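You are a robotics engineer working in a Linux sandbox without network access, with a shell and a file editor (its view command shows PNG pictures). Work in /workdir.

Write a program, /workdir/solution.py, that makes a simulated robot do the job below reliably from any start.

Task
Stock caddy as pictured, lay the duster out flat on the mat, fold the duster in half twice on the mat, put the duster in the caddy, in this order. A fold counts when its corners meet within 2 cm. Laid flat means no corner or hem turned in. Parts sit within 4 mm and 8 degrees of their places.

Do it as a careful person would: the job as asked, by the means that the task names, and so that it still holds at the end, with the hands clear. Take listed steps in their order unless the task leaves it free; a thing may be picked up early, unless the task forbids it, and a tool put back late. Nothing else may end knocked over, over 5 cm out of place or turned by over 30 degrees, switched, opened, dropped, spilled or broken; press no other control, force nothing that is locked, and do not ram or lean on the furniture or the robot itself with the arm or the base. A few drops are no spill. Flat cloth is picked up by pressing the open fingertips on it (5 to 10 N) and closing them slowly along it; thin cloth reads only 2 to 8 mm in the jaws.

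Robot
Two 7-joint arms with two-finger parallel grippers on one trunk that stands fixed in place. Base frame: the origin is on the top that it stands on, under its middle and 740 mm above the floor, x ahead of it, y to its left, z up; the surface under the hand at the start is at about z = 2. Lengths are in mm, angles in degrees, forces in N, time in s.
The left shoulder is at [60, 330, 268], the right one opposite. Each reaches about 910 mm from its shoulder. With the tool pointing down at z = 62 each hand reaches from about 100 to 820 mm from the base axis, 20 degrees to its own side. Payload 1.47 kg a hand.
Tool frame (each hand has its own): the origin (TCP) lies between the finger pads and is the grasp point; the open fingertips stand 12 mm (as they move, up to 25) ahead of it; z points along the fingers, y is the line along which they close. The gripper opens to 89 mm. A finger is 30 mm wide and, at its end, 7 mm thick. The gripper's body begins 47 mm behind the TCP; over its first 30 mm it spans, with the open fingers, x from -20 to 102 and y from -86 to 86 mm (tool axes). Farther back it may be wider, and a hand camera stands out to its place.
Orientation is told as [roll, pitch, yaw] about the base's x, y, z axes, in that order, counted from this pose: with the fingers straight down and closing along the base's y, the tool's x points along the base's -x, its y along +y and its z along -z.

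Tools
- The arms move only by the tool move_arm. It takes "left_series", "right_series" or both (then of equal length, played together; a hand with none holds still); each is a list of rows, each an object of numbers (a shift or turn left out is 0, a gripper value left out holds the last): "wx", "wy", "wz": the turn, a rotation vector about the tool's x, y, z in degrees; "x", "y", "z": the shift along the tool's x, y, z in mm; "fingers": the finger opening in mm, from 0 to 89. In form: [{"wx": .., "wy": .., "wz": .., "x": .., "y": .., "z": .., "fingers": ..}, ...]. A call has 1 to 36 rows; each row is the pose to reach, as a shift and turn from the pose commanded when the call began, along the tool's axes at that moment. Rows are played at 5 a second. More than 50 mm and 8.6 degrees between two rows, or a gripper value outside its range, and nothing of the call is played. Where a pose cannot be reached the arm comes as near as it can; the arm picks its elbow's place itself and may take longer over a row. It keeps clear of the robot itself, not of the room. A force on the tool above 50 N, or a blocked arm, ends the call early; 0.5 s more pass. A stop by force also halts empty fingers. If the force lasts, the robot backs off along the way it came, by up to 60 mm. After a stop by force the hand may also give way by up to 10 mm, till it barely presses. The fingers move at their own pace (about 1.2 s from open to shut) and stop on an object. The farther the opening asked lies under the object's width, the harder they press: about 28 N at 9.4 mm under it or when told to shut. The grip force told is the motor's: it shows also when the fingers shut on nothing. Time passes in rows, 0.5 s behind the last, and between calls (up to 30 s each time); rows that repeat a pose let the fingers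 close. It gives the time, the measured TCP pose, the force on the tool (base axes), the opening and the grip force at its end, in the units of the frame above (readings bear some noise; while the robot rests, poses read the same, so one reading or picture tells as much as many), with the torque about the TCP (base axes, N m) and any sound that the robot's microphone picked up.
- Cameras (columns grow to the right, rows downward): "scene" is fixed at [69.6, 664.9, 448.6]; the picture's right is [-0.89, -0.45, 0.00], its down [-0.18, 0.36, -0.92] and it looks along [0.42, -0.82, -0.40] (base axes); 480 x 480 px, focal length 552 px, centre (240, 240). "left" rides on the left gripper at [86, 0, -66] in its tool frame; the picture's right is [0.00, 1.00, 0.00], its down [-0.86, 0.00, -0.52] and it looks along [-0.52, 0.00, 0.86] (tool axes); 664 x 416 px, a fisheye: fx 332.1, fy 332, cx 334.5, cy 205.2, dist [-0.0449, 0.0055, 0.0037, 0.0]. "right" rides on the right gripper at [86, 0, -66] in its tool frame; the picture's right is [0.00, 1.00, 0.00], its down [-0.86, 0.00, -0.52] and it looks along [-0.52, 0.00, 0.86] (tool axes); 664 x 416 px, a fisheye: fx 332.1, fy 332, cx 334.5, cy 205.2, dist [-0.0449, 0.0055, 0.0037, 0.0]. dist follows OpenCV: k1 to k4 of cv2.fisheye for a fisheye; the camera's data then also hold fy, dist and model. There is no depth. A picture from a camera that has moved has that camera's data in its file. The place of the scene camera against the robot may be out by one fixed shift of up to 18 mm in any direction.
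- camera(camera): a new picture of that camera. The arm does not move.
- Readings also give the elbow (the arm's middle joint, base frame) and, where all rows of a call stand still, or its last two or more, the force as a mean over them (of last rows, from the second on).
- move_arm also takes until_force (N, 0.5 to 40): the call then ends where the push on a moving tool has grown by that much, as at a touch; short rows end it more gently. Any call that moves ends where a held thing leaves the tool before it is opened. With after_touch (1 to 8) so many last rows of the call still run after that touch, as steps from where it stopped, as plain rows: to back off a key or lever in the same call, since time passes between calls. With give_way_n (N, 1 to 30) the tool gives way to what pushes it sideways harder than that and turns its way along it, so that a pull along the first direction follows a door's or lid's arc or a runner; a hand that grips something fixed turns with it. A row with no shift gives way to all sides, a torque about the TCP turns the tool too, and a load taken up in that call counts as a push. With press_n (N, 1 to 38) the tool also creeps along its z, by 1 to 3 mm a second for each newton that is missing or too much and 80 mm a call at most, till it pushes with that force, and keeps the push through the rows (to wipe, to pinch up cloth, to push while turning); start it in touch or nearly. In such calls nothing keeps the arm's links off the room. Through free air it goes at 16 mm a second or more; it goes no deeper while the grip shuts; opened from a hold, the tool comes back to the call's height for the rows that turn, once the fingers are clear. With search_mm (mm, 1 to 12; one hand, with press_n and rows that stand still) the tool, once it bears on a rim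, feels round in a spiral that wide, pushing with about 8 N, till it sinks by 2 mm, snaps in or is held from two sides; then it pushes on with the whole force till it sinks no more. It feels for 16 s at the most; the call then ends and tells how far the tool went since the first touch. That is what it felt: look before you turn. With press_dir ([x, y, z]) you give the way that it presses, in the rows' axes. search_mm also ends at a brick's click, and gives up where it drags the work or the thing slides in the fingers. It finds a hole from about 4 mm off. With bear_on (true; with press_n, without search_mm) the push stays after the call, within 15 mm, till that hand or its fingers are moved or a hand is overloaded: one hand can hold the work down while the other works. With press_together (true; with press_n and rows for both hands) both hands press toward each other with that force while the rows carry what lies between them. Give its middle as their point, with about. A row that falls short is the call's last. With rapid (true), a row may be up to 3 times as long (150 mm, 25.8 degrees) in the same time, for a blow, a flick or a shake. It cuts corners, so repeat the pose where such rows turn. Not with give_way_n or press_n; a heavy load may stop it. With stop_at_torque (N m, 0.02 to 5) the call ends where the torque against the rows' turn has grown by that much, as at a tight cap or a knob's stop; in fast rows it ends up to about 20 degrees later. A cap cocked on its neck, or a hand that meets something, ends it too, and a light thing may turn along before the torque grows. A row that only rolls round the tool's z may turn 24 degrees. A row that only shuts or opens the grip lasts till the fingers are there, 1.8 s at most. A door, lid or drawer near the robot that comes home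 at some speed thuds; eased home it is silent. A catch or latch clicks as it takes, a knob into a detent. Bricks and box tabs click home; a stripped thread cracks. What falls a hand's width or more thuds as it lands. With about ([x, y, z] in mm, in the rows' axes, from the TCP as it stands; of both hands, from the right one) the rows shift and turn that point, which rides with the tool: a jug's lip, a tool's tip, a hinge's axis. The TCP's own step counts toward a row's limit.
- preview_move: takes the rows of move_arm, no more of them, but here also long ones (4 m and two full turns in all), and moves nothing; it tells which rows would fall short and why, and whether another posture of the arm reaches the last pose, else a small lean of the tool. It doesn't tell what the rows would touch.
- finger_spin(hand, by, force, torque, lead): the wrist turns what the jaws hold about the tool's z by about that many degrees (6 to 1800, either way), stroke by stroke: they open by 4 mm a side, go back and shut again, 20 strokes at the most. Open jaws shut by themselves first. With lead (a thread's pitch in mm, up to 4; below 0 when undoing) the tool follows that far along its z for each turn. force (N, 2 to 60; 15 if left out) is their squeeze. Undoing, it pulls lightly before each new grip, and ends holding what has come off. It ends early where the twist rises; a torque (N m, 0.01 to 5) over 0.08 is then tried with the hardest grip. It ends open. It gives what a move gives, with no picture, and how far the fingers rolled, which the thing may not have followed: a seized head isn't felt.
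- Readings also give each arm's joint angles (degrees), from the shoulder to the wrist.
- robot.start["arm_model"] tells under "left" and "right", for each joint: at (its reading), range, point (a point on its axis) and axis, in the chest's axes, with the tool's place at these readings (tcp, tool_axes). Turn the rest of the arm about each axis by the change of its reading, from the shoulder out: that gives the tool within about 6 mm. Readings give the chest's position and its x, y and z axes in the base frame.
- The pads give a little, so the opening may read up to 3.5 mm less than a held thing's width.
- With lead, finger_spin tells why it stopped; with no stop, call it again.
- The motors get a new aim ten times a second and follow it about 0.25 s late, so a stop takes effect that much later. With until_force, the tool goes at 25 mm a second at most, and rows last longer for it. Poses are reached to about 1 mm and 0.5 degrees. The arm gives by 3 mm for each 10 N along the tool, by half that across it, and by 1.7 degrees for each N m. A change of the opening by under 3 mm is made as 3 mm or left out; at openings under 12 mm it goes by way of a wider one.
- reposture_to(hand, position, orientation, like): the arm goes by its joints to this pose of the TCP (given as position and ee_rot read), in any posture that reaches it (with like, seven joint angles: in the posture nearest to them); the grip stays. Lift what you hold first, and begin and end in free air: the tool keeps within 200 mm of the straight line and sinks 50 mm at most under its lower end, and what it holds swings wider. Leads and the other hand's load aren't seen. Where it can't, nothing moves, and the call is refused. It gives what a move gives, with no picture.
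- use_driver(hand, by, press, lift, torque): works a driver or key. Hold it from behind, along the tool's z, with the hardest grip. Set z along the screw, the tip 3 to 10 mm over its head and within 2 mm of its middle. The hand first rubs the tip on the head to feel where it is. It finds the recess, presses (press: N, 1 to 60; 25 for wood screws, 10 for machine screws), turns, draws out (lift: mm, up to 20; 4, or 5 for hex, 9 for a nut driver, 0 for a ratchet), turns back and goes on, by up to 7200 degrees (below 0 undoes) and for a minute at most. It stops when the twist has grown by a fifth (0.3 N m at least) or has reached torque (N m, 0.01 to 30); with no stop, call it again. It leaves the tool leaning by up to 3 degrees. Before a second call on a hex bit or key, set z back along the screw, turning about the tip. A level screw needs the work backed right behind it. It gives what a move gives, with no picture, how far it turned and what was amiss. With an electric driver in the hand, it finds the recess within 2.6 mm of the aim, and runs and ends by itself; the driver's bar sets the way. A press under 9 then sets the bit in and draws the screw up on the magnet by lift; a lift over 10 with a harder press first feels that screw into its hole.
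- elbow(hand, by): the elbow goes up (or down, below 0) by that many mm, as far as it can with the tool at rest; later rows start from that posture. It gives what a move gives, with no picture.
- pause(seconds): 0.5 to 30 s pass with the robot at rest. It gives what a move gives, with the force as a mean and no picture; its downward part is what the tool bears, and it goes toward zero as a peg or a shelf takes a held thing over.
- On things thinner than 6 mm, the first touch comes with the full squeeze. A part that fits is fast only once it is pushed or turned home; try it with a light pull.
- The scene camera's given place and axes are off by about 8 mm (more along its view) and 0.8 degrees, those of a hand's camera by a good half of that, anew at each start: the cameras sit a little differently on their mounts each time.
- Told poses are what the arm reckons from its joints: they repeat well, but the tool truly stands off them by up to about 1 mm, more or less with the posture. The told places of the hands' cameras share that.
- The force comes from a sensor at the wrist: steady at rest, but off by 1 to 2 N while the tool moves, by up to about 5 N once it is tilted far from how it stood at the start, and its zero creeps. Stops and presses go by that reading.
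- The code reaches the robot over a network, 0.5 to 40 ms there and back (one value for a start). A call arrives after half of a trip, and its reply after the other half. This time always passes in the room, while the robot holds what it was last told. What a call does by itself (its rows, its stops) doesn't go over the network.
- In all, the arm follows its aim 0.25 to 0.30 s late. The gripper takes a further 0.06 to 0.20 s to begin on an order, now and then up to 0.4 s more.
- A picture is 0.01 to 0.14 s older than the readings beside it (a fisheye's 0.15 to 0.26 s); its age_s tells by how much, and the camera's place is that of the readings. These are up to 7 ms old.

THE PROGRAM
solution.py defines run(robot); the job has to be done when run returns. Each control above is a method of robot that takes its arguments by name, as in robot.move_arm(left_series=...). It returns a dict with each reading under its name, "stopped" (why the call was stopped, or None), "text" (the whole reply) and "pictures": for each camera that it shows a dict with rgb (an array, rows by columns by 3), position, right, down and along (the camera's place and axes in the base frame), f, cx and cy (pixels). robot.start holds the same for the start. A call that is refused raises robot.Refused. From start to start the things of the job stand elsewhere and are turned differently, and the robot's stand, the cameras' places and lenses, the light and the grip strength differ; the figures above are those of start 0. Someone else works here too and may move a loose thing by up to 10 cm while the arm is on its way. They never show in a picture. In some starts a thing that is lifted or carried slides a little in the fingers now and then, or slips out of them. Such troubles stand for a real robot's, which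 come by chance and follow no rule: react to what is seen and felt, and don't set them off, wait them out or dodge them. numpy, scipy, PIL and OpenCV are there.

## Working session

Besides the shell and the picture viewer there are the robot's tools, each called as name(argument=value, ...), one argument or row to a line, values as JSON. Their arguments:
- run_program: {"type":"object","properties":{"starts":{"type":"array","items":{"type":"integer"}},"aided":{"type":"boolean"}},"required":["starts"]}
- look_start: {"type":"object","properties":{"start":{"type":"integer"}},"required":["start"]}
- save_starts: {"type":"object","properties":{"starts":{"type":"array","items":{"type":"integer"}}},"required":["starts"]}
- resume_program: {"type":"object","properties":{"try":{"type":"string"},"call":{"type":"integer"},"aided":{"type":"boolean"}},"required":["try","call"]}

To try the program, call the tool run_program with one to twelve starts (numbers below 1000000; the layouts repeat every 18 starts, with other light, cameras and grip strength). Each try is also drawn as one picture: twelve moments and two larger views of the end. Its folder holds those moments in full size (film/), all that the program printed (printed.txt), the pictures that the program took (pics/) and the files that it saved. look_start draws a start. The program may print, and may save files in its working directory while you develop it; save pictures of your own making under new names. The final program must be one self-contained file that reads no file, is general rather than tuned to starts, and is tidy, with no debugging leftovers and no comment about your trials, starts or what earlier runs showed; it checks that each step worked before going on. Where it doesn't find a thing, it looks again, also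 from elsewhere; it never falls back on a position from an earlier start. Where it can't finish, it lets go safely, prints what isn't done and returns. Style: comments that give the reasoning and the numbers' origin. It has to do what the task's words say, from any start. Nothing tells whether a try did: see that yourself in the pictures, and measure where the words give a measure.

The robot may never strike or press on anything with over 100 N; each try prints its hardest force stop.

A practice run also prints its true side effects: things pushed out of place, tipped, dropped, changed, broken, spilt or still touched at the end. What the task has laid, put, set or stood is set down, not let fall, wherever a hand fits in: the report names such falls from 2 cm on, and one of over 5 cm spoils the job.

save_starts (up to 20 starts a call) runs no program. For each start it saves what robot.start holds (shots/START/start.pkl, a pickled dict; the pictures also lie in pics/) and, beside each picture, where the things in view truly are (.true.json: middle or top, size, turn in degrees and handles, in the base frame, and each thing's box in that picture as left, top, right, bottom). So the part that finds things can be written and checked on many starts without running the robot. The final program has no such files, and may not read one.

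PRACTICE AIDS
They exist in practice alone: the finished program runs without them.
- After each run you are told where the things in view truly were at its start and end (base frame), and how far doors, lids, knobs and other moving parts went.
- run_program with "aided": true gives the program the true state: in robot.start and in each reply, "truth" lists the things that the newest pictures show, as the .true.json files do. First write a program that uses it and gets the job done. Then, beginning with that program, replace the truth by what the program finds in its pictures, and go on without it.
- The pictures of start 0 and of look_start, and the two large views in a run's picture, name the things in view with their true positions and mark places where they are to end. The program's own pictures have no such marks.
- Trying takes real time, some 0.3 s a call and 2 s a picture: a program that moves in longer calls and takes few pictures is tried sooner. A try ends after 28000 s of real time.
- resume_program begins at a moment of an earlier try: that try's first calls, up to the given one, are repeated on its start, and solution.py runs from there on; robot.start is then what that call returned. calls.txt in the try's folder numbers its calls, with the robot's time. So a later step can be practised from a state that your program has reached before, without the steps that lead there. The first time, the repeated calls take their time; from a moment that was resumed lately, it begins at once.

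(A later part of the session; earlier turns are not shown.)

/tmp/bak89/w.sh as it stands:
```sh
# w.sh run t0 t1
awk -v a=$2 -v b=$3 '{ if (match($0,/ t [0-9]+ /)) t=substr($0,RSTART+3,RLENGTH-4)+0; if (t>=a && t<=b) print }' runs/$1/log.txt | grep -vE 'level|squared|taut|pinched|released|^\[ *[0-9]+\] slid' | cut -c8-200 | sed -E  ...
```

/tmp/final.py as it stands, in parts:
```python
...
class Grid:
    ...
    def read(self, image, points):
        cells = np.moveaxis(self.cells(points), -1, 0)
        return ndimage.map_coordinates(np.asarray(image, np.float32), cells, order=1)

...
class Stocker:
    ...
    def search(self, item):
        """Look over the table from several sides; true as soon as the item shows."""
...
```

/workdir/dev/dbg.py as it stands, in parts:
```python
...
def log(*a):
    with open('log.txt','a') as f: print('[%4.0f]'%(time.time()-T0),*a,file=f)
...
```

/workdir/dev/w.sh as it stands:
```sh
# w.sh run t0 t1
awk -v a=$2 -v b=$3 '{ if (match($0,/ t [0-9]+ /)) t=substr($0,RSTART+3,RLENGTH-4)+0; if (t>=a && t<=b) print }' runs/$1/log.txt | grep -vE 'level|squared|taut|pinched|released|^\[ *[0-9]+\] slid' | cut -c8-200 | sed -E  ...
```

```bash
cd /workdir && for r in runs/090_start*; do echo "== $r"; grep -h "REACH\|PACK\|skew\|TROUBLE\|DONE\|CRASH" $r/log.txt | cut -c1-170 | head -14; done
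```

```text
== runs/090_start19
[1313] skew -7.6
[1406]   REACH [128. 129. 143. 138.] [115. 112. 125. 126.] [13. 17. 18. 12.]
[1469]   PACK 1 [-0.  2.] 0.963 [4. 8. 5. 7.] open 0 SPREAD 283 xy 283
[1608]   PACK 2 [2. 3.] 0.983 [6. 3. 6. 3.] open 6 SPREAD 11 xy 9
[1762]   PACK 2 [5. 9.] 0.954 [ 4.  9.  3. 11.] open 9 SPREAD 17 xy 16
[1762] DONE 763.5
[1766]   PACK 2 [5. 9.] 0.952 [ 4.  9.  3. 12.] open 9 SPREAD 17 xy 16
== runs/090_start23
[1361] skew 8.0
[1455]   REACH [136. 129. 141. 140.] [123. 109. 125. 126.] [13. 20. 16. 14.]
[1526]   PACK 1 [-0.  1.] 0.973 [ 3.  3. 11.  7.] open 0 SPREAD 277 xy 277
[1676]   PACK 2 [3. 5.] 0.927 [ 8. 11. 18.  4.] open 18 SPREAD 20 xy 20
[3027] skew -2.0
[3127]   REACH [130. 134. 144. 139.] [119. 119. 128. 124.] [11. 15. 16. 15.]
[3207]   PACK 1 [-1.  1.] 0.974 [3. 4. 4. 6.] open 0 SPREAD 280 xy 280
[3348]   PACK 2 [1. 4.] 0.966 [ 6.  3. 13.  4.] open 13 SPREAD 12 xy 12
== runs/090_start24
[2731] skew 2.2
[2802]   REACH [138. 139. 146. 142.] [124. 123. 131. 124.] [14. 16. 15. 18.]
[2889]   PACK 1 [ 1. -1.] 0.986 [3. 2. 8. 4.] open 0 SPREAD 278 xy 278
[3021]   PACK 2 [3. 5.] 0.963 [ 5.  7. 15.  4.] open 15 SPREAD 23 xy 22
== runs/090_start29
[ 408] TROUBLE the right hand did not arrive: stopped in row 11 (right hand): the held thing left the tool; the commanded pose is now the measured one
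[1785] skew 2.3
[1877]   REACH [128. 131. 133. 142.] [116. 119. 120. 127.] [12. 12. 13. 15.]
[1951]   PACK 1 [-1.  1.] 0.983 [2. 3. 6. 7.] open 0 SPREAD 276 xy 276
[2069]   PACK 2 [4. 5.] 0.941 [ 5. 11. 13.  5.] open 13 SPREAD 20 xy 19
[3175] skew -7.7
[3287]   REACH [127. 139. 140. 137.] [114. 126. 126. 122.] [13. 13. 14. 15.]
[3356]   PACK 1 [0. 2.] 0.972 [3. 4. 5. 7.] open 0 SPREAD 279 xy 279
== runs/090_start31
[1190] skew -3.0
[1286]   REACH [132. 131. 144. 141.] [118. 117. 127. 128.] [14. 14. 17. 13.]
[1352]   PACK 1 [-0. -1.] 0.981 [3. 3. 4. 7.] open 0 SPREAD 278 xy 278
[1479]   PACK 2 [1. 3.] 0.976 [5. 3. 7. 3.] open 7 SPREAD 13 xy 13
[1658]   PACK 2 [ 5. 11.] 0.966 [ 3. 10.  7. 11.] open 10 SPREAD 19 xy 19
[1658] DONE 713.8
[1662]   PACK 2 [ 4. 11.] 0.967 [ 3. 10.  6. 10.] open 10 SPREAD 19 xy 19
[2584] skew 9.9
[2690]   REACH [136. 135. 142. 130.] [121. 121. 124. 118.] [15. 14. 18. 12.]
[2766]   PACK 1 [-0. -0.] 0.988 [3. 2. 7. 6.] open 0 SPREAD 277 xy 277
[2917]   PACK 2 [2. 5.] 0.942 [ 6. 11. 10.  5.] open 10 SPREAD 19 xy 19
== runs/090_start32
[1677] skew 9.0
[1764]   REACH [125. 136. 141. 143.] [115. 120. 127. 126.] [10. 16. 14. 17.]
[1844]   PACK 1 [-1. -1.] 0.981 [ 3.  3. 10.  4.] open 0 SPREAD 276 xy 276
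[1981]   PACK 2 [1. 2.] 0.972 [ 6.  5. 13.  3.] open 13 SPREAD 20 xy 20
== runs/090_start33
[1514] skew -7.1
[1624]   REACH [129. 127. 141. 135.] [118. 117. 124. 121.] [11. 10. 17. 14.]
[1692]   PACK 1 [-2.  3.] 0.967 [2. 4. 6. 8.] open 0 SPREAD 277 xy 277
[1810]   PACK 2 [2. 3.] 0.967 [5. 4. 9. 6.] open 9 SPREAD 11 xy 10
[1889] TROUBLE the fingers missed one of the pack's spines
[1908]   PACK 2 [2. 2.] 0.942 [9. 6. 9. 7.] open 9 SPREAD 10 xy 10
== runs/090_start36
[1594] TROUBLE the duster slipped out
== runs/090_start38
[ 202] TROUBLE the left hand did not arrive: stopped in row 10 (left hand): the held thing left the tool; the commanded pose is now the measured one
[2862] skew 5.1
[2955]   REACH [132. 138. 138. 134.] [118. 122. 123. 119.] [14. 16. 15. 15.]
[3037]   PACK 1 [ 0. -1.] 0.984 [3. 3. 6. 7.] open 0 SPREAD 279 xy 279
[3163]   PACK 2 [3. 4.] 0.958 [ 5.  9. 13.  4.] open 13 SPREAD 17 xy 16
== runs/090_start39
[1515] skew 7.5
[1634]   REACH [135. 137. 139. 134.] [122. 123. 125. 120.] [13. 14. 14. 14.]
[1713]   PACK 1 [-0. -1.] 0.981 [4. 2. 9. 4.] open 0 SPREAD 277 xy 277
[1835]   PACK 2 [3. 3.] 0.959 [ 3.  7. 11.  4.] open 11 SPREAD 18 xy 16
[3365] skew 1.5
== runs/090_start44
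[ 345] TROUBLE the fingers missed the keyboard brush
[ 371] TROUBLE the left hand did not arrive: out of reach
[ 374] TROUBLE the left hand did not arrive: out of reach
[ 378] TROUBLE the left hand did not arrive: out of reach
[ 381] TROUBLE the left hand did not arrive: out of reach
[ 406] TROUBLE the right hand did not arrive: stopped in row 5 (right hand): the held thing left the tool; the commanded pose is now the measured one
[ 513] TROUBLE the left hand did not arrive: out of reach
[ 520] TROUBLE the left hand did not arrive: out of reach
[1070] TROUBLE the fingers came up empty
[2272] skew -0.4
[2370]   REACH [134. 137. 140. 140.] [120. 121. 124. 125.] [14. 16. 16. 15.]
[2447]   PACK 1 [ 0. -3.] 0.985 [2. 2. 7. 8.] open 0 SPREAD 277 xy 277
[2584]   PACK 2 [1. 4.] 0.957 [ 7.  7. 11.  5.] open 11 SPREAD 13 xy 13
== runs/090_start63
[3017] TROUBLE the left hand did not arrive: stopped in row 4 (left hand): the arm was blocked (arm near the other arm); the commanded pose is now the measured one
[3032] TROUBLE the left hand did not arrive: out of reach
[3042] TROUBLE the left hand did not arrive: out of reach
[3052] TROUBLE the left hand did not arrive: out of reach
[3061] TROUBLE the left hand did not arrive: out of reach
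[3072] TROUBLE the left hand did not arrive: out of reach
[3082] TROUBLE the left hand did not arrive: out of reach
[3093] TROUBLE the left hand did not arrive: out of reach
[3104] TROUBLE the left hand did not arrive: out of reach
[3115] TROUBLE the left hand did not arrive: out of reach
[3126] TROUBLE the left hand did not arrive: out of reach
[3136] TROUBLE the left hand did not arrive: out of reach
[3147] TROUBLE the left hand did not arrive: out of reach
[3157] TROUBLE the left hand did not arrive: out of reach
```

```bash
cd /workdir && cat > dev/bias.py <<'E'
import re,glob,json,numpy as np
np.set_printoptions(precision=0,suppress=True,linewidth=200)
for f in sorted(glob.glob('runs/090_*/log.txt')):
    L=open(f,errors='ignore').read().split('\n'); last=None; p1=None; ev=[]
    for l in L:
        m=re.search(r'(\[\[-?\d+,-?\d+,-?\d+\](,\[-?\d+,-?\d+,-?\d+\]){3}\])',l)
        if m: last=np.array(json.loads(m.group(1)),float)
        if 'PACK 1' in l: p1=last; s1=l
        if 'SWING' in l: sw=l[l.index('SWING'):][:120]
        if 'PACK 2' in l and p1 is not None:
            # order: right-upper,right-lower,left-upper,left-lower at fold 1
            o=np.argsort(p1[:,1]); R=sorted(o[:2],key=lambda k:-p1[k,2]); Lf=sorted(o[2:],key=lambda k:-p1[k,2])
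            idx=[Lf[1],Lf[0],R[0],R[1]]
            print(f[9:16],'f1 L',p1[Lf[0]]-p1[Lf[1]],'R',p1[R[0]]-p1[R[1]],'| f2',*(last[k]-last[Lf[1]]+[0,0,last[Lf[1],2]] for k in idx[1:]),'moved',last[Lf[1]]-p1[Lf[1]],l[l.index('PACK 2')+6:],sw[:16])
E
python3 dev/bias.py; sed -n '/3017\]/,+3p' runs/090_start63/log.txt | cut -c1-400; grep -n -B6 -m1 "3017\]" runs/090_start63/log.txt | cut -c1-330; grep -a "SHORT" runs/090_start63/log.txt | head -3 | cut -c1-400; sed -n '/ 345\]/,/ 530\]/p' runs/090_start44/log.txt | cut -c1-300 | head -50
```

```text
start19 f1 L [-1.  6.  4.] R [-2.  7.  4.] | f2 [1. 8. 4.] [6. 7. 7.] [-1.  8. 10.] moved [0. 0. 0.]  [2. 3.] 0.983 [6. 3. 6. 3.] open 6 SPREAD 11 xy 9 SWING (-1, 15) [
start19 f1 L [-1.  6.  4.] R [-2.  7.  4.] | f2 [11. -8.  6.] [ 10. -13.   9.] [ 6. -6. 11.] moved [  52. -430.    3.]  [5. 9.] 0.954 [ 4.  9.  3. 11.] open 9 SPREAD 17 xy 16 SWING (-1, 15) [
start19 f1 L [-1.  6.  4.] R [-2.  7.  4.] | f2 [11. -8.  6.] [ 10. -13.   9.] [ 6. -6. 11.] moved [  52. -430.    3.]  [5. 9.] 0.952 [ 4.  9.  3. 12.] open 9 SPREAD 17 xy 16 SWING (-1, 15) [
start23 f1 L [-3. -9.  5.] R [-4. -2.  2.] | f2 [5. 0. 5.] [ 9. 17.  2.] [-1.  0.  7.] moved [0. 0. 0.]  [3. 5.] 0.927 [ 8. 11. 18.  4.] open 18 SPREAD 20 xy 20 SWING (-1, 15) [
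start23 f1 L [-1.  4.  8.] R [-1.  6. 12.] | f2 [2. 7. 7.] [ 5. -5.  8.] [0. 3. 7.] moved [0. 1. 0.]  [1. 4.] 0.966 [ 6.  3. 13.  4.] open 13 SPREAD 12 xy 12 SWING (-1, 15) [
start24 f1 L [-4. -5.  0.] R [ 0. -7.  8.] | f2 [-2. -1.  3.] [13. 11.  5.] [ 2. -8. 13.] moved [ 2.  1. -1.]  [3. 5.] 0.963 [ 5.  7. 15.  4.] open 15 SPREAD 23 xy 22 SWING (-1, 15) [
start29 f1 L [ 0. -1.  2.] R [-1.  0.  2.] | f2 [ 1. -1.  7.] [13. 14.  9.] [ 4.  1. 16.] moved [ 0.  0. -1.]  [4. 5.] 0.941 [ 5. 11. 13.  5.] open 13 SPREAD 20 xy 19 SWING (-1, 15) [
start31 f1 L [-2.  2.  2.] R [-1.  4.  6.] | f2 [-1.  3.  4.] [9. 9. 4.] [0. 7. 9.] moved [1. 1. 0.]  [1. 3.] 0.976 [5. 3. 7. 3.] open 7 SPREAD 13 xy 13 SWING (-1, 15) [
start31 f1 L [-2.  2.  2.] R [-1.  4.  6.] | f2 [ 6. -4.  6.] [ 11. -15.   6.] [ 9. -9. 11.] moved [  52. -440.    3.]  [ 5. 11.] 0.966 [ 3. 10.  7. 11.] open 10 SPREAD 19 xy 19 SWING (-1, 15) [
start31 f1 L [-2.  2.  2.] R [-1.  4.  6.] | f2 [ 6. -4.  6.] [ 11. -15.   6.] [ 9. -9. 11.] moved [  52. -440.    3.]  [ 4. 11.] 0.967 [ 3. 10.  6. 10.] open 10 SPREAD 19 xy 19 SWING (-1, 15) [
start31 f1 L [-4. -5.  6.] R [-5. -2.  1.] | f2 [0. 0. 4.] [ 6. 12.  8.] [-2. -5.  7.] moved [ 0. -1.  0.]  [2. 5.] 0.942 [ 6. 11. 10.  5.] open 10 SPREAD 19 xy 19 SWING (-1, 15) [
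start32 f1 L [ 4. -3.  3.] R [ 0. -2.  2.] | f2 [8. 0. 4.] [12. 16.  2.] [1. 4. 5.] moved [1. 1. 0.]  [1. 2.] 0.972 [ 6.  5. 13.  3.] open 13 SPREAD 20 xy 20 SWING (-1, 15) [
start33 f1 L [ 3.  3. 16.] R [-5.  5.  1.] | f2 [4. 9. 7.] [2. 5. 7.] [-2.  4.  8.] moved [1. 1. 0.]  [2. 3.] 0.967 [5. 4. 9. 6.] open 9 SPREAD 11 xy 10 SWING (-1, 15) [
start33 f1 L [ 3.  3. 16.] R [-5.  5.  1.] | f2 [2. 8. 7.] [0. 4. 7.] [-5.  1.  7.] moved [-5. -2.  0.]  [2. 2.] 0.942 [9. 6. 9. 7.] open 9 SPREAD 10 xy 10 SWING (-1, 15) [
start38 f1 L [-1. -4.  1.] R [-3.  2.  1.] | f2 [3. 0. 7.] [13. 10.  8.] [ 3. -1.  8.] moved [0. 0. 1.]  [3. 4.] 0.958 [ 5.  9. 13.  4.] open 13 SPREAD 17 xy 16 SWING (-1, 15) [
start39 f1 L [-1. -6.  1.] R [-2. -3.  2.] | f2 [ 2. -1.  4.] [10. 13. 10.] [0. 2. 9.] moved [2. 2. 0.]  [3. 3.] 0.959 [ 3.  7. 11.  4.] open 11 SPREAD 18 xy 16 SWING (-1, 15) [
start44 f1 L [-2. -5.  2.] R [-3.  3.  1.] | f2 [2. 0. 4.] [8. 8. 6.] [ 0. -2.  6.] moved [1. 1. 0.]  [1. 4.] 0.957 [ 7.  7. 11.  5.] open 11 SPREAD 13 xy 13 SWING (-1, 15) [
[3017] TROUBLE the left hand did not arrive: stopped in row 4 (left hand): the arm was blocked (arm near the other arm); the commanded pose is now the measured one
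[3028] SHORT of Pose(position=array([214.28,  17.78, 335.64]), yaw=135.0, lean=array([-16.26, -16.26])) t=1226.1 left [101.9, -173.6, 132.3] [14.8, 0.3, 172.3] F [0.4, -0.2, -0.5] open 88.8 0.1 q [79, 6, 5, 131, 5, 27, 72] 
[3029] squared from [ 80.   6.   5. 132.   6.  28.  72.] in 0.9 t=1227.0 left [101.8, -173.8, 132.2] [14.8, 0.3, 172.3] F [0.4, -0.1, -0.6] open 88.8 0.0 q [79, 6, 5, 131, 5, 27, 72] 
[3032] TROUBLE the left hand did not arrive: out of reach
197-[2886]   lay [{'l': [142, 152, 360], 'r': [361, 152, 360]}, {'l': [142, -119, 34], 'r': [361, -119, 34]}]
198-[2943] released t 1177 [[407,31,1],[144,98,5],[118,-138,2],[366,-141,2]] AB 177 DC 237 AD 271 BC 248 AC 335 BD 326 top 24 0.81 open 39.7 40.3
199-[2957] LOOK 0.81 t 1186 [[407,31,1],[144,98,5],[119,-146,3],[369,-138,2]] AB 173 DC 245 AD 271 BC 250 AC 338 BD 326 top 26 0.82 open 88.4 40.3
200-[2957]     False [194. 272. 238. 256.] [39. 26.  4.  9.] 21.1 .SS. [266. -40.  -7.] [276. 241.] [0.4, 1.3, 2.4, 3.6]
201-[2957] STRETCH 3 [{'l': [131, -133], 'r': [357, -140]}, {'l': [89, -192], 'r': [340, -242]}]
202-[3006] slid None [array([0.6, 0.1, 0.4]), array([0.2, 0.1, 0.3])] t 1212 [[418,7,1],[153,75,7],[87,-190,2],[352,-220,2]] AB 236 DC 273 AD 274 BC 267 AC 385 BD 356 top 11 0.98 open 0.0 0.0
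203:[3017] TROUBLE the left hand did not arrive: stopped in row 4 (left hand): the arm was blocked (arm near the other arm); the commanded pose is now the measured one
[3028] SHORT of Pose(position=array([214.28,  17.78, 335.64]), yaw=135.0, lean=array([-16.26, -16.26])) t=1226.1 left [101.9, -173.6, 132.3] [14.8, 0.3, 172.3] F [0.4, -0.2, -0.5] open 88.8 0.1 q [79, 6, 5, 131, 5, 27, 72] 
[3040] SHORT of Pose(position=array([214.28,  17.78, 335.64]), yaw=135.0, lean=array([-16.26, -16.26])) t=1234.1 left [101.8, -173.7, 132.3] [14.8, 0.3, 172.3] F [0.4, -0.1, -0.6] open 88.8 0.0 q [79, 6, 5, 131, 5, 27, 72] 
[3049] SHORT of Pose(position=array([214.28,  17.78, 335.64]), yaw=135.0, lean=array([-16.26, -16.26])) t=1242.0 left [101.8, -173.7, 132.3] [14.8, 0.3, 172.3] F [0.4, 0.0, -0.8] open 88.8 0.1 q [79, 6, 5, 131, 5, 27, 72] 
[ 345] shut t=205.3 right [347.0, -215.5, 30.4] [0.1, -0.2, 90.0] F [-0.2, 0.0, 0.4] open 8.4 0.0 q [-21, -5, 45, 161, 11, 22, 103] 
[ 345] TROUBLE the fingers missed the keyboard brush
[ 364]   see keyboard brush 0.49 [-468.4  721. ] 
[ 364] plan keyboard brush left 240 room 45 False
[ 369] SHORT of Pose(position=array([-140.41,  392.02,  158.  ]), yaw=240.0, lean=array([0., 0.])) t=222.4 left [54.9, 394.2, 329.3] [-0.6, 1.9, -113.8] F [0.3, -0.2, 0.1] open 88.8 0.1 q [-31, -89, -7, 145, -11, 122, 28] 
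[ 369] reposture_to was refused: it found no way there; nothing moved
[ 371] TROUBLE the left hand did not arrive: out of reach
[ 371] plan keyboard brush left 240 room 45 False
[ 372] SHORT of Pose(position=array([-140.41,  392.02,  158.  ]), yaw=240.0, lean=array([0., 0.])) t=224.7 left [53.5, 394.5, 330.2] [-0.8, 1.8, -113.7] F [0.5, -0.2, 0.1] open 88.8 0.0 q [-31, -89, -7, 145, -11, 122, 28] 
[ 373] reposture_to was refused: it found no way there; nothing moved
[ 374] TROUBLE the left hand did not arrive: out of reach
[ 374] plan keyboard brush left 240 room 45 False
[ 376] SHORT of Pose(position=array([-140.41,  392.02,  158.  ]), yaw=240.0, lean=array([0., 0.])) t=227.0 left [53.5, 394.5, 330.2] [-0.8, 1.8, -113.7] F [0.5, -0.2, 0.1] open 88.8 0.1 q [-31, -89, -7, 145, -11, 122, 28] 
[ 376] reposture_to was refused: it found no way there; nothing moved
[ 378] TROUBLE the left hand did not arrive: out of reach
[ 378] plan keyboard brush left 240 room 45 False
[ 380] SHORT of Pose(position=array([-140.41,  392.02,  158.  ]), yaw=240.0, lean=array([0., 0.])) t=229.3 left [53.5, 394.4, 330.2] [-0.8, 1.8, -113.7] F [0.4, -0.3, 0.1] open 88.8 0.1 q [-31, -89, -7, 145, -11, 122, 28] 
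[ 380] reposture_to was refused: it found no way there; nothing moved
[ 381] TROUBLE the left hand did not arrive: out of reach
[ 381] plan putty pot right -120 room 24 False
[ 395] plan putty pot right -120 room 25 True
[ 404] shut t=248.1 right [582.2, 48.8, 55.7] [0.3, -0.3, -119.7] F [-0.1, -0.3, 0.3] open 28.8 24.0 q [17, 48, 26, 79, -23, 57, -11] 
[ 406] TROUBLE the right hand did not arrive: stopped in row 5 (right hand): the held thing left the tool; the commanded pose is now the measured one
[ 418]   see putty pot 0.67 [0.6 2.9] 
[ 418] plan putty pot right -120 room 22 False
[ 428] plan putty pot right -120 room 22 True
[ 436] shut t=274.3 right [584.7, 45.5, 55.9] [0.0, 0.1, -120.1] F [-0.4, 0.0, 0.8] open 28.4 23.7 q [17, 48, 25, 79, -22, 57, -12] 
[ 452] caddy [-0.17 -0.37  0.  ] 72 0.17
[ 464] touch [ 0.4  0.  -0.1] t=289.4 right [365.3, -666.8, 59.8] [-0.2, -0.1, 90.4] F [-0.2, 0.3, 0.9] open 28.4 23.8 q [-37, 13, -10, 131, 4, 35, 38] stopped in row 17 (right hand): the force on the tool changed by as much as was asked; the commanded pose now lies on the row's line, as far along a
[ 470] seated putty pot [1.  0.2 0. ] 0.56 [365.0, -667.0, 34.0]
[ 470] plan keyboard brush left 240 room 45 False
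[ 507]   see keyboard brush 0.44 [-467.2  719.2] 
[ 507] plan keyboard brush left 240 room 43 False
[ 511] SHORT of Pose(position=array([-139.25,  390.2 ,  158.  ]), yaw=240.0, lean=array([0., 0.])) t=321.9 left [46.0, 391.9, 329.6] [-0.3, 1.3, -114.3] F [0.6, -0.2, 0.0] open 88.8 0.1 q [-52, -87, -7, 146, -9, 120, 7] 
[ 512] reposture_to was refused: it found no way there; nothing moved
[ 513] TROUBLE the left hand did not arrive: out of reach
[ 513] plan keyboard brush left 240 room 43 False
[ 515] SHORT of Pose(position=array([-139.25,  390.2 ,  158.  ]), yaw=240.0, lean=array([0., 0.])) t=324.2 left [45.5, 391.9, 330.8] [-0.6, 1.2, -114.3] F [0.5, -0.2, 0.0] open 88.8 0.0 q [-52, -87, -7, 146, -9, 120, 7] 
[ 518] squared from [-53. -88.  -7. 146.  -9. 120.   8.] in 2.4 t=326.6 left [45.8, 391.9, 330.5] [-0.6, 1.1, -114.2] F [0.2, -0.4, -0.1] open 88.8 0.0 q [-99, -84, 0, 147, 0, 116, -34] 
[ 520] TROUBLE the left hand did not arrive: out of reach
[ 520] plan keyboard brush left 240 room 43 False
[ 521] SHORT of Pose(position=array([-139.25,  390.2 ,  158.  ]), yaw=240.0, lean=array([0., 0.])) t=328.9 left [21.6, 397.4, 329.5] [-0.5, 1.1, -114.8] F [0.4, -0.2, 0.2] open 88.8 0.1 q [-96, -82, -5, 147, -5, 114, -34] 
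[ 523] squared from [-97. -83.  -5. 147.  -5. 114. -34.] in 1.0 t=329.9 left [21.8, 397.6, 329.5] [-0.6, 1.1, -114.8] F [0.3, -0.2, 0.2] open 88.8 0.1 q [-115, -81, -1, 147, 0, 113, -50] 
[ 551]   see keyboard brush 0.41 [-465.7  718.1] 
[ 564]   see keyboard brush 0.70 [1.2 3.1] LYING
[ 564] plan keyboard brush right -291 room 56 False
[ 576]   see keyboard brush 0.85 [ 1.  -0.8] LYING
[ 576] plan keyboard brush right -292 room 55 True
[ 586] shut t=377.0 right [332.8, -320.9, 30.4] [0.2, 0.1, 67.6] F [-0.2, -0.4, 0.1] open 21.6 24.2 q [-24, -12, 30, 168, 15, 23, 103] 
[ 605] set down t=388.2 right [357.9, -211.9, 30.5] [0.0, 0.0, -89.8] F [0.0, -0.2, 0.7] open 21.6 23.3 q [28, -2, -6, 159, 0, 22, -68] stopped in row 7 (right hand): the force on the tool changed by as much as was asked; the commanded pose now lies on the row's line, as far along as the tool got
```

```bash
cd /workdir && sed -n 95,150p dev/p6_stock.py; sh dev/w.sh 090_start33 750 800 | cut -c1-260;  sh dev/w.sh 090_start19 718 766 | cut -c1-260; sh dev/w.sh 090_start31 667 716 | cut -c1-260
```

```text
        return [Pose(at_height(middle, z), heading(axis) + side) for side in (0, 180)]

    def clearance(self, item, pose):
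        """The room that the open hand has at a pose, from the furniture and the other items."""
        points = hand_points(pose, item.width + JAW_PLAY)
        return min([self.bench.room(points),
                    *(room_from(points, near, *seen[:2]) for near, seen in self.seen.items() if near != item)])

    def plan_grasp(self, item, hovering):
        """The hand and the pose that take the item with most room. A hand that hovers over it is preferred."""
        options = []
        for hand in HANDS:
            for pose in (self.arms.unwound(hand, grasp) for grasp in self.grasps(item)):
                here = hand == hovering and abs(pose.yaw - self.arms.aim[hand].yaw) < 5 + 15 * self.lies(item)
                farthest = FARTHEST + (15 if hand == "left" else -25) + 15 * here
                wrist = self.arms.wrist(hand, pose.position, pose.yaw)
                if NEAREST < self.arms.radius(hand, pose.position) < farthest and wrist < WRIST_RANGE:
                    room = self.clearance(item, pose)
                    # More than 15 mm of room is of no use; then the right hand, which saves passing
                    # the item on, and a yaw near the one at the caddy decide.
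                    merit = min(room, 15.0) + 8 * (hand == "right") + 11 * (here and room > 3)
                    merit -= abs(abs(pose.yaw) - 240) / 100 + max(wrist - 140, 0) / 5
                    options.append((merit, room, here, hand, pose))
        _, room, here, hand, pose = max(options, key=lambda option: option[0], default=(0, -99, False, None, None))
        if room < -3:
            raise HemmedIn(f"no hand can get at the {item.name}")
        return hand, pose, here and dist(pose.position[:2], self.arms.aim[hand].position[:2]) < 15

    def hover(self, item):
        """Bring a hand over the item until a look from there confirms the grasp; gives both."""
        hovering = None
        for _ in range(6):
            if item not in self.seen and not self.search(item):
                raise Trouble(f"the {item.name} was not found")
            hand, grasp, confirmed = self.plan_grasp(item, hovering)
            log('plan',item.name,hand,round(grasp.yaw),'room %.0f'%self.clearance(item,grasp),confirmed)  #DBG
            if confirmed:
                return hand, grasp
            self.bench.park(other(hand))
            self.bench.move(hand, grasp.at_z(max(i.height for i in ITEMS) + 42), fingers=OPEN)
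            hovering = hand
            if item not in self.note([self.bench.look(hand)], item):
                hovering = None
                del self.seen[item]
        raise Trouble(f"the {item.name} is not where it seems to be")

    def holds(self, hand, item):
        return abs(self.arms.opening(hand) - item.width) < 0.3 * item.width and self.arms.squeeze(hand) > 3

    def take(self, hand, item, grasp):
        """Come down along the fingers, feeling for anything in the way, and shut them on the item."""
        arms, back = self.arms, -grasp.axes[:, 2]
        above = grasp.moved(back * (arms.aim[hand].position[2] - grasp.position[2]) / back[2])
        del self.seen[item]
        arms.go(hand, above, fingers=item.width + JAW_PLAY)
        if arms.follow({hand: [grasp]}, step=5.0, until_force=6.0):
LOOK 0.25 t 753 [[289,10,8],[293,11,7],[295,15,7],[291,6,2]] top 18
  False [133. 134. 132. 135.] [5. 4. 9. 6.] 4.8 SSSS [357. -56.   0.] [140. 139.] [0.3, 0.6, 1.2, 1.3]
  PACK 2 [2. 3.] 0.967 [5. 4. 9. 6.] open 9 SPREAD 11 xy 10
relocate [1.94 0.99 0.16]
STOW (-1, 68, 25, -10, 0) [{r: ([414, -56, 26], -90)}, {r: ([345, -188, 44], -179)}, {r: ([281, -537, 39], -179)}]
gathered T [-0.06  0.01 -0.02] t=779.1 right [396.1, -54.2, 28.6] [-12.9, 0.0, -89.8] F [0.4, 2.0, 7.6] open 3.1 28.1 q [47, 20, -11, 125, 16, 45, -66] 
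spine drop 3.7 t 780 [[284,5,8],[289,8,7],[291,12,7],[287,3,2]] top 32
let go t 782 [[280,4,7],[285,7,7],[287,11,7],[285,3,2]] top 22
TROUBLE the fingers missed one of the packs spines
LOOK 0.24 t 797 [[280,4,7],[285,7,7],[287,11,7],[285,3,2]] top 22
  False [130. 133. 131. 132.] [9. 6. 9. 7.] 7.6 SSSS [351. -59.   1.] [139. 139.] [0.7, 1.3, 1.4, 1.5]
  PACK 2 [2. 2.] 0.942 [9. 6. 9. 7.] open 9 SPREAD 10 xy 10
REDO
TRAIL [{left: ([380, -58, 28], 178)}, {left: ([560, 139, 33], 180)}]
LOOK 0.25 t 718 [[294,-86,4],[293,-94,2],[292,-86,10],[299,-87,7]] top 20
  False [134. 134. 136. 137.] [6. 3. 6. 3.] 3.9 SSSS [ 359. -157.   -1.] [139. 140.] [0.3, 0.3, 0.3, 0.6]
  PACK 2 [2. 3.] 0.983 [6. 3. 6. 3.] open 6 SPREAD 11 xy 9
relocate [ 2.6   0.52 -0.46]
STOW (-1, 68, 25, -10, 0) [{r: ([415, -158, 26], -91)}, {r: ([345, -289, 44], -180)}, {r: ([280, -636, 39], -180)}]
gathered T [ 0.08  0.16 -0.01] t=743.4 right [397.8, -155.6, 31.2] [-13.2, 0.3, -91.4] F [0.0, 2.6, 8.2] open 6.5 18.5 q [33, 12, -8, 136, 11, 43, -73] 
spine drop 3.4 t 745 [[297,-86,4],[296,-95,2],[292,-89,8],[301,-88,6]] top 48
turned t 749 [[417,-188,4],[408,-186,2],[413,-185,8],[415,-192,6]] top 56
let go t 758 [[356,-532,6],[345,-524,5],[351,-530,11],[355,-537,9]] top 33
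LOOK 0.26 t 764 [[356,-532,6],[345,-524,5],[351,-530,11],[355,-537,9]] top 33
  False [136. 140. 137. 136.] [ 4.  9.  3. 11.] 6.2 SSSS [ 284. -598.    0.] [142. 146.] [0.5, 0.6, 1.0, 1.5]
  PACK 2 [5. 9.] 0.954 [ 4.  9.  3. 11.] open 9 SPREAD 17 xy 16
DONE 763.5
LOOK 0.26 t 766 [[356,-532,6],[345,-524,5],[351,-530,11],[355,-537,9]] top 33
  False [137. 141. 136. 136.] [ 4.  9.  3. 12.] 6.2 SSSS [ 284. -598.    0.] [142. 146.] [0.5, 0.6, 1.1, 1.5]
  PACK 2 [5. 9.] 0.952 [ 4.  9.  3. 12.] open 9 SPREAD 17 xy 16
REDO
TRAIL [{right: ([314, -597, 28], -362)}, {right: ([560, 70, 33], 0)}]
LOOK 0.25 t 667 [[292,-84,4],[293,-87,2],[293,-80,9],[302,-78,4]] top 17
  False [133. 135. 134. 136.] [5. 3. 7. 3.] 3.5 SSSS [ 359. -149.   -1.] [140. 138.] [0.0, 0.3, 0.8, 1.0]
  PACK 2 [1. 3.] 0.976 [5. 3. 7. 3.] open 7 SPREAD 13 xy 13
relocate [ 1.82  0.5  -0.11]
STOW (-1, 68, 25, -10, 0) [{r: ([415, -149, 26], -91)}, {r: ([346, -280, 44], -180)}, {r: ([279, -636, 39], -180)}]
gathered T [0.05 0.07 0.04] t=693.1 right [399.4, -147.9, 29.2] [-13.1, 0.3, -91.0] F [2.7, 0.2, 7.2] open 7.2 25.0 q [36, 13, -10, 135, 12, 43, -73] 
spine drop 3.6 t 694 [[294,-80,4],[295,-84,2],[295,-77,9],[304,-75,4]] top 43
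turned t 699 [[413,-180,4],[410,-181,2],[416,-181,8],[418,-190,4]] top 52
let go t 708 [[350,-532,6],[344,-528,5],[353,-537,11],[355,-543,6]] top 36
LOOK 0.27 t 714 [[350,-532,6],[344,-528,5],[353,-537,11],[355,-543,6]] top 36
  False [139. 138. 138. 135.] [ 3. 10.  7. 11.] 5.4 SSSS [ 278. -598.   -5.] [142. 148.] [0.4, 0.5, 0.8, 1.5]
  PACK 2 [ 5. 11.] 0.966 [ 3. 10.  7. 11.] open 10 SPREAD 19 xy 19
DONE 713.8
```

```bash
cd /workdir; sed -n 30,86p dev/p6_stock.py; grep -n "heights else 0.0" -B6 dev/p4_items.py; grep -n "seen = ItemFit" -B2 -A2 dev/p6_stock.py; grep -n "def stock" -A45 dev/p6_stock.py; grep -a " t [0-9]" runs/089_start25/log.txt | sed -n '1p;$p' | cut -c1-60
```

```text
        """Whether a loose item can be there: not in the leaflet, which shows look-alikes, nor in the holes."""
        x, y = self.bench.mat.local(point)
        in_leaflet = x > LEAFLET_FOOT and self.bench.leaflet[0] < y < self.bench.leaflet[1] - 20
        in_holes = (np.abs(self.bench.caddy.local(point)) < (35, 115)).all()
        in_reach = min(self.arms.radius(h, point) for h in HANDS) < FARTHEST + 100
        doubted = item in self.doubted and dist(point[:2], self.doubted[item][:2]) < 60
        return x < WALL and in_reach and not in_leaflet and not in_holes and not doubted

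    def loose(self):
        return [item for item in ITEMS if item.hole not in self.filled]

    def note(self, views, wanted=None):
        """Take the best sighting of each loose item in these views; gives the items seen.

        A poor fit is enough to confirm a place. To give a place up takes a fit nearly as good as the one that
        it rests on, unless the item was wanted there.
        """
        fresh = {}
        for item in self.loose():
            seen, known = find_item(views, item, partial(self.open_table, item), self.floor), self.seen.get(item)
            logitem(self.arms,item,seen)  #DBG
            if known and seen.score > POOR_FIT and dist(seen.foot, known.foot) < 10:
                fresh[item] = seen._replace(score=max(seen.score, known.score))
            elif seen.score > max(GOOD_FIT, known.score - 0.2 if known and item != wanted else 0):
                fresh[item] = seen
        self.seen.update(fresh)
        return fresh

    def search(self, item):
        """Look over the table from several sides; true as soon as the item shows."""
        self.seen.pop(item, None)
        for hand, aside, yaw in (("right", (60, 60), -270), ("left", (60, 620), 270), ("left", (-20, 380), 20),
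                                 ("left", (220, 400), 180), ("right", (60, -60), -180), ("right", (40, -240), -90)):
            self.bench.park(other(hand))
            goal = camera_pose(at_height(self.bench.mat.world(aside), 400.0), yaw, 8.0)
            try:
                self.bench.travel(hand, goal, TRAVEL_Z, fingers=OPEN)
            except Trouble as why:
                print(f"Looking from where the hand got to: {why}")
            if item in self.note([self.bench.look(hand)]):
                return True
        return False

    def shows_elsewhere(self, item):
        """What no hand can get at may be a look-alike; true if a search finds the item in another place."""
        known = self.seen[item]
        self.doubted[item] = known.foot
        found = self.search(item)
        del self.doubted[item]
        self.seen.setdefault(item, known)
        return found

    def lies(self, item):
        return self.seen[item].axis[2] < 0.5

    def grasp_pose(self, item, foot, yaw):
        return Pose(foot + UP * grasp_height(item), yaw)
83-            overlaps.append(both / (self.known[model].sum() + seen.sum() - both + 1.0))
84-        return float(np.mean(overlaps)) - (0.1 * self.not_white(foot, axis) if axis[2] < 0.5 else 0.0)
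85-
86-    def not_white(self, foot, axis):
87-        """The share of the white parts that show a colour. On the mat this tells a lying tube's top from its foot."""
88-        heights = [np.mean(outline, 0)[0] for colour, outline in self.item.parts if colour is None]
89:        return float(np.mean(self.view.sample(self.view.sat, foot + np.outer(heights, axis)) > 0.22)) if heights else 0.0
300-        """Whether the item shows in its hole, or at least nowhere else."""
301-        hole = at_height(hole_places(self.bench.caddy)[item.hole], CADDY_FLOOR)
302:        seen = ItemFit(self.bench.look("right"), item).refine(lambda p: (at_height(p, CADDY_FLOOR), UP), hole[:2], (3, 3))
303-        log('seated',item.name,(seen.foot-hole).round(1),round(seen.score,2),(truth(self.arms,item.name) or {}).get('centre'))  #DBG
304-        if (seen.score > 0.25 and dist(seen.foot, hole) < 8) or not self.search(item):
335:    def stock(self):
336-        """An item needs two steps at most when all goes well, and two more after a fall."""
337-        for item in ITEMS * 3:
338-            for _ in range(7):
339-                if item.hole in self.filled:
340-                    break
341-                try:
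342-                    self.advance(item)
343-                except HemmedIn as why:
344-                    if not self.shows_elsewhere(item):
345-                        print(f"Taking the others first: {why}")
346-                        break
347-                except Trouble as why:
348-                    print(f"Trying again: {why}")
349-                    log('TROUBLE',why)  #DBG
350-                    self.free_hands(item)
351-                    if item not in self.seen and not self.search(item):
352-                        break
353-        if self.loose():
354-            raise Trouble("not in the caddy: " + ", ".join(item.name for item in self.loose()))
355-
356-
[   7] start t 595 [[296,-268,5],[286,-261,10],[285,9,9],[28
[ 124] let go t 637 [[293,6,9],[296,8,8],[289,13,5],[289,6,2
```

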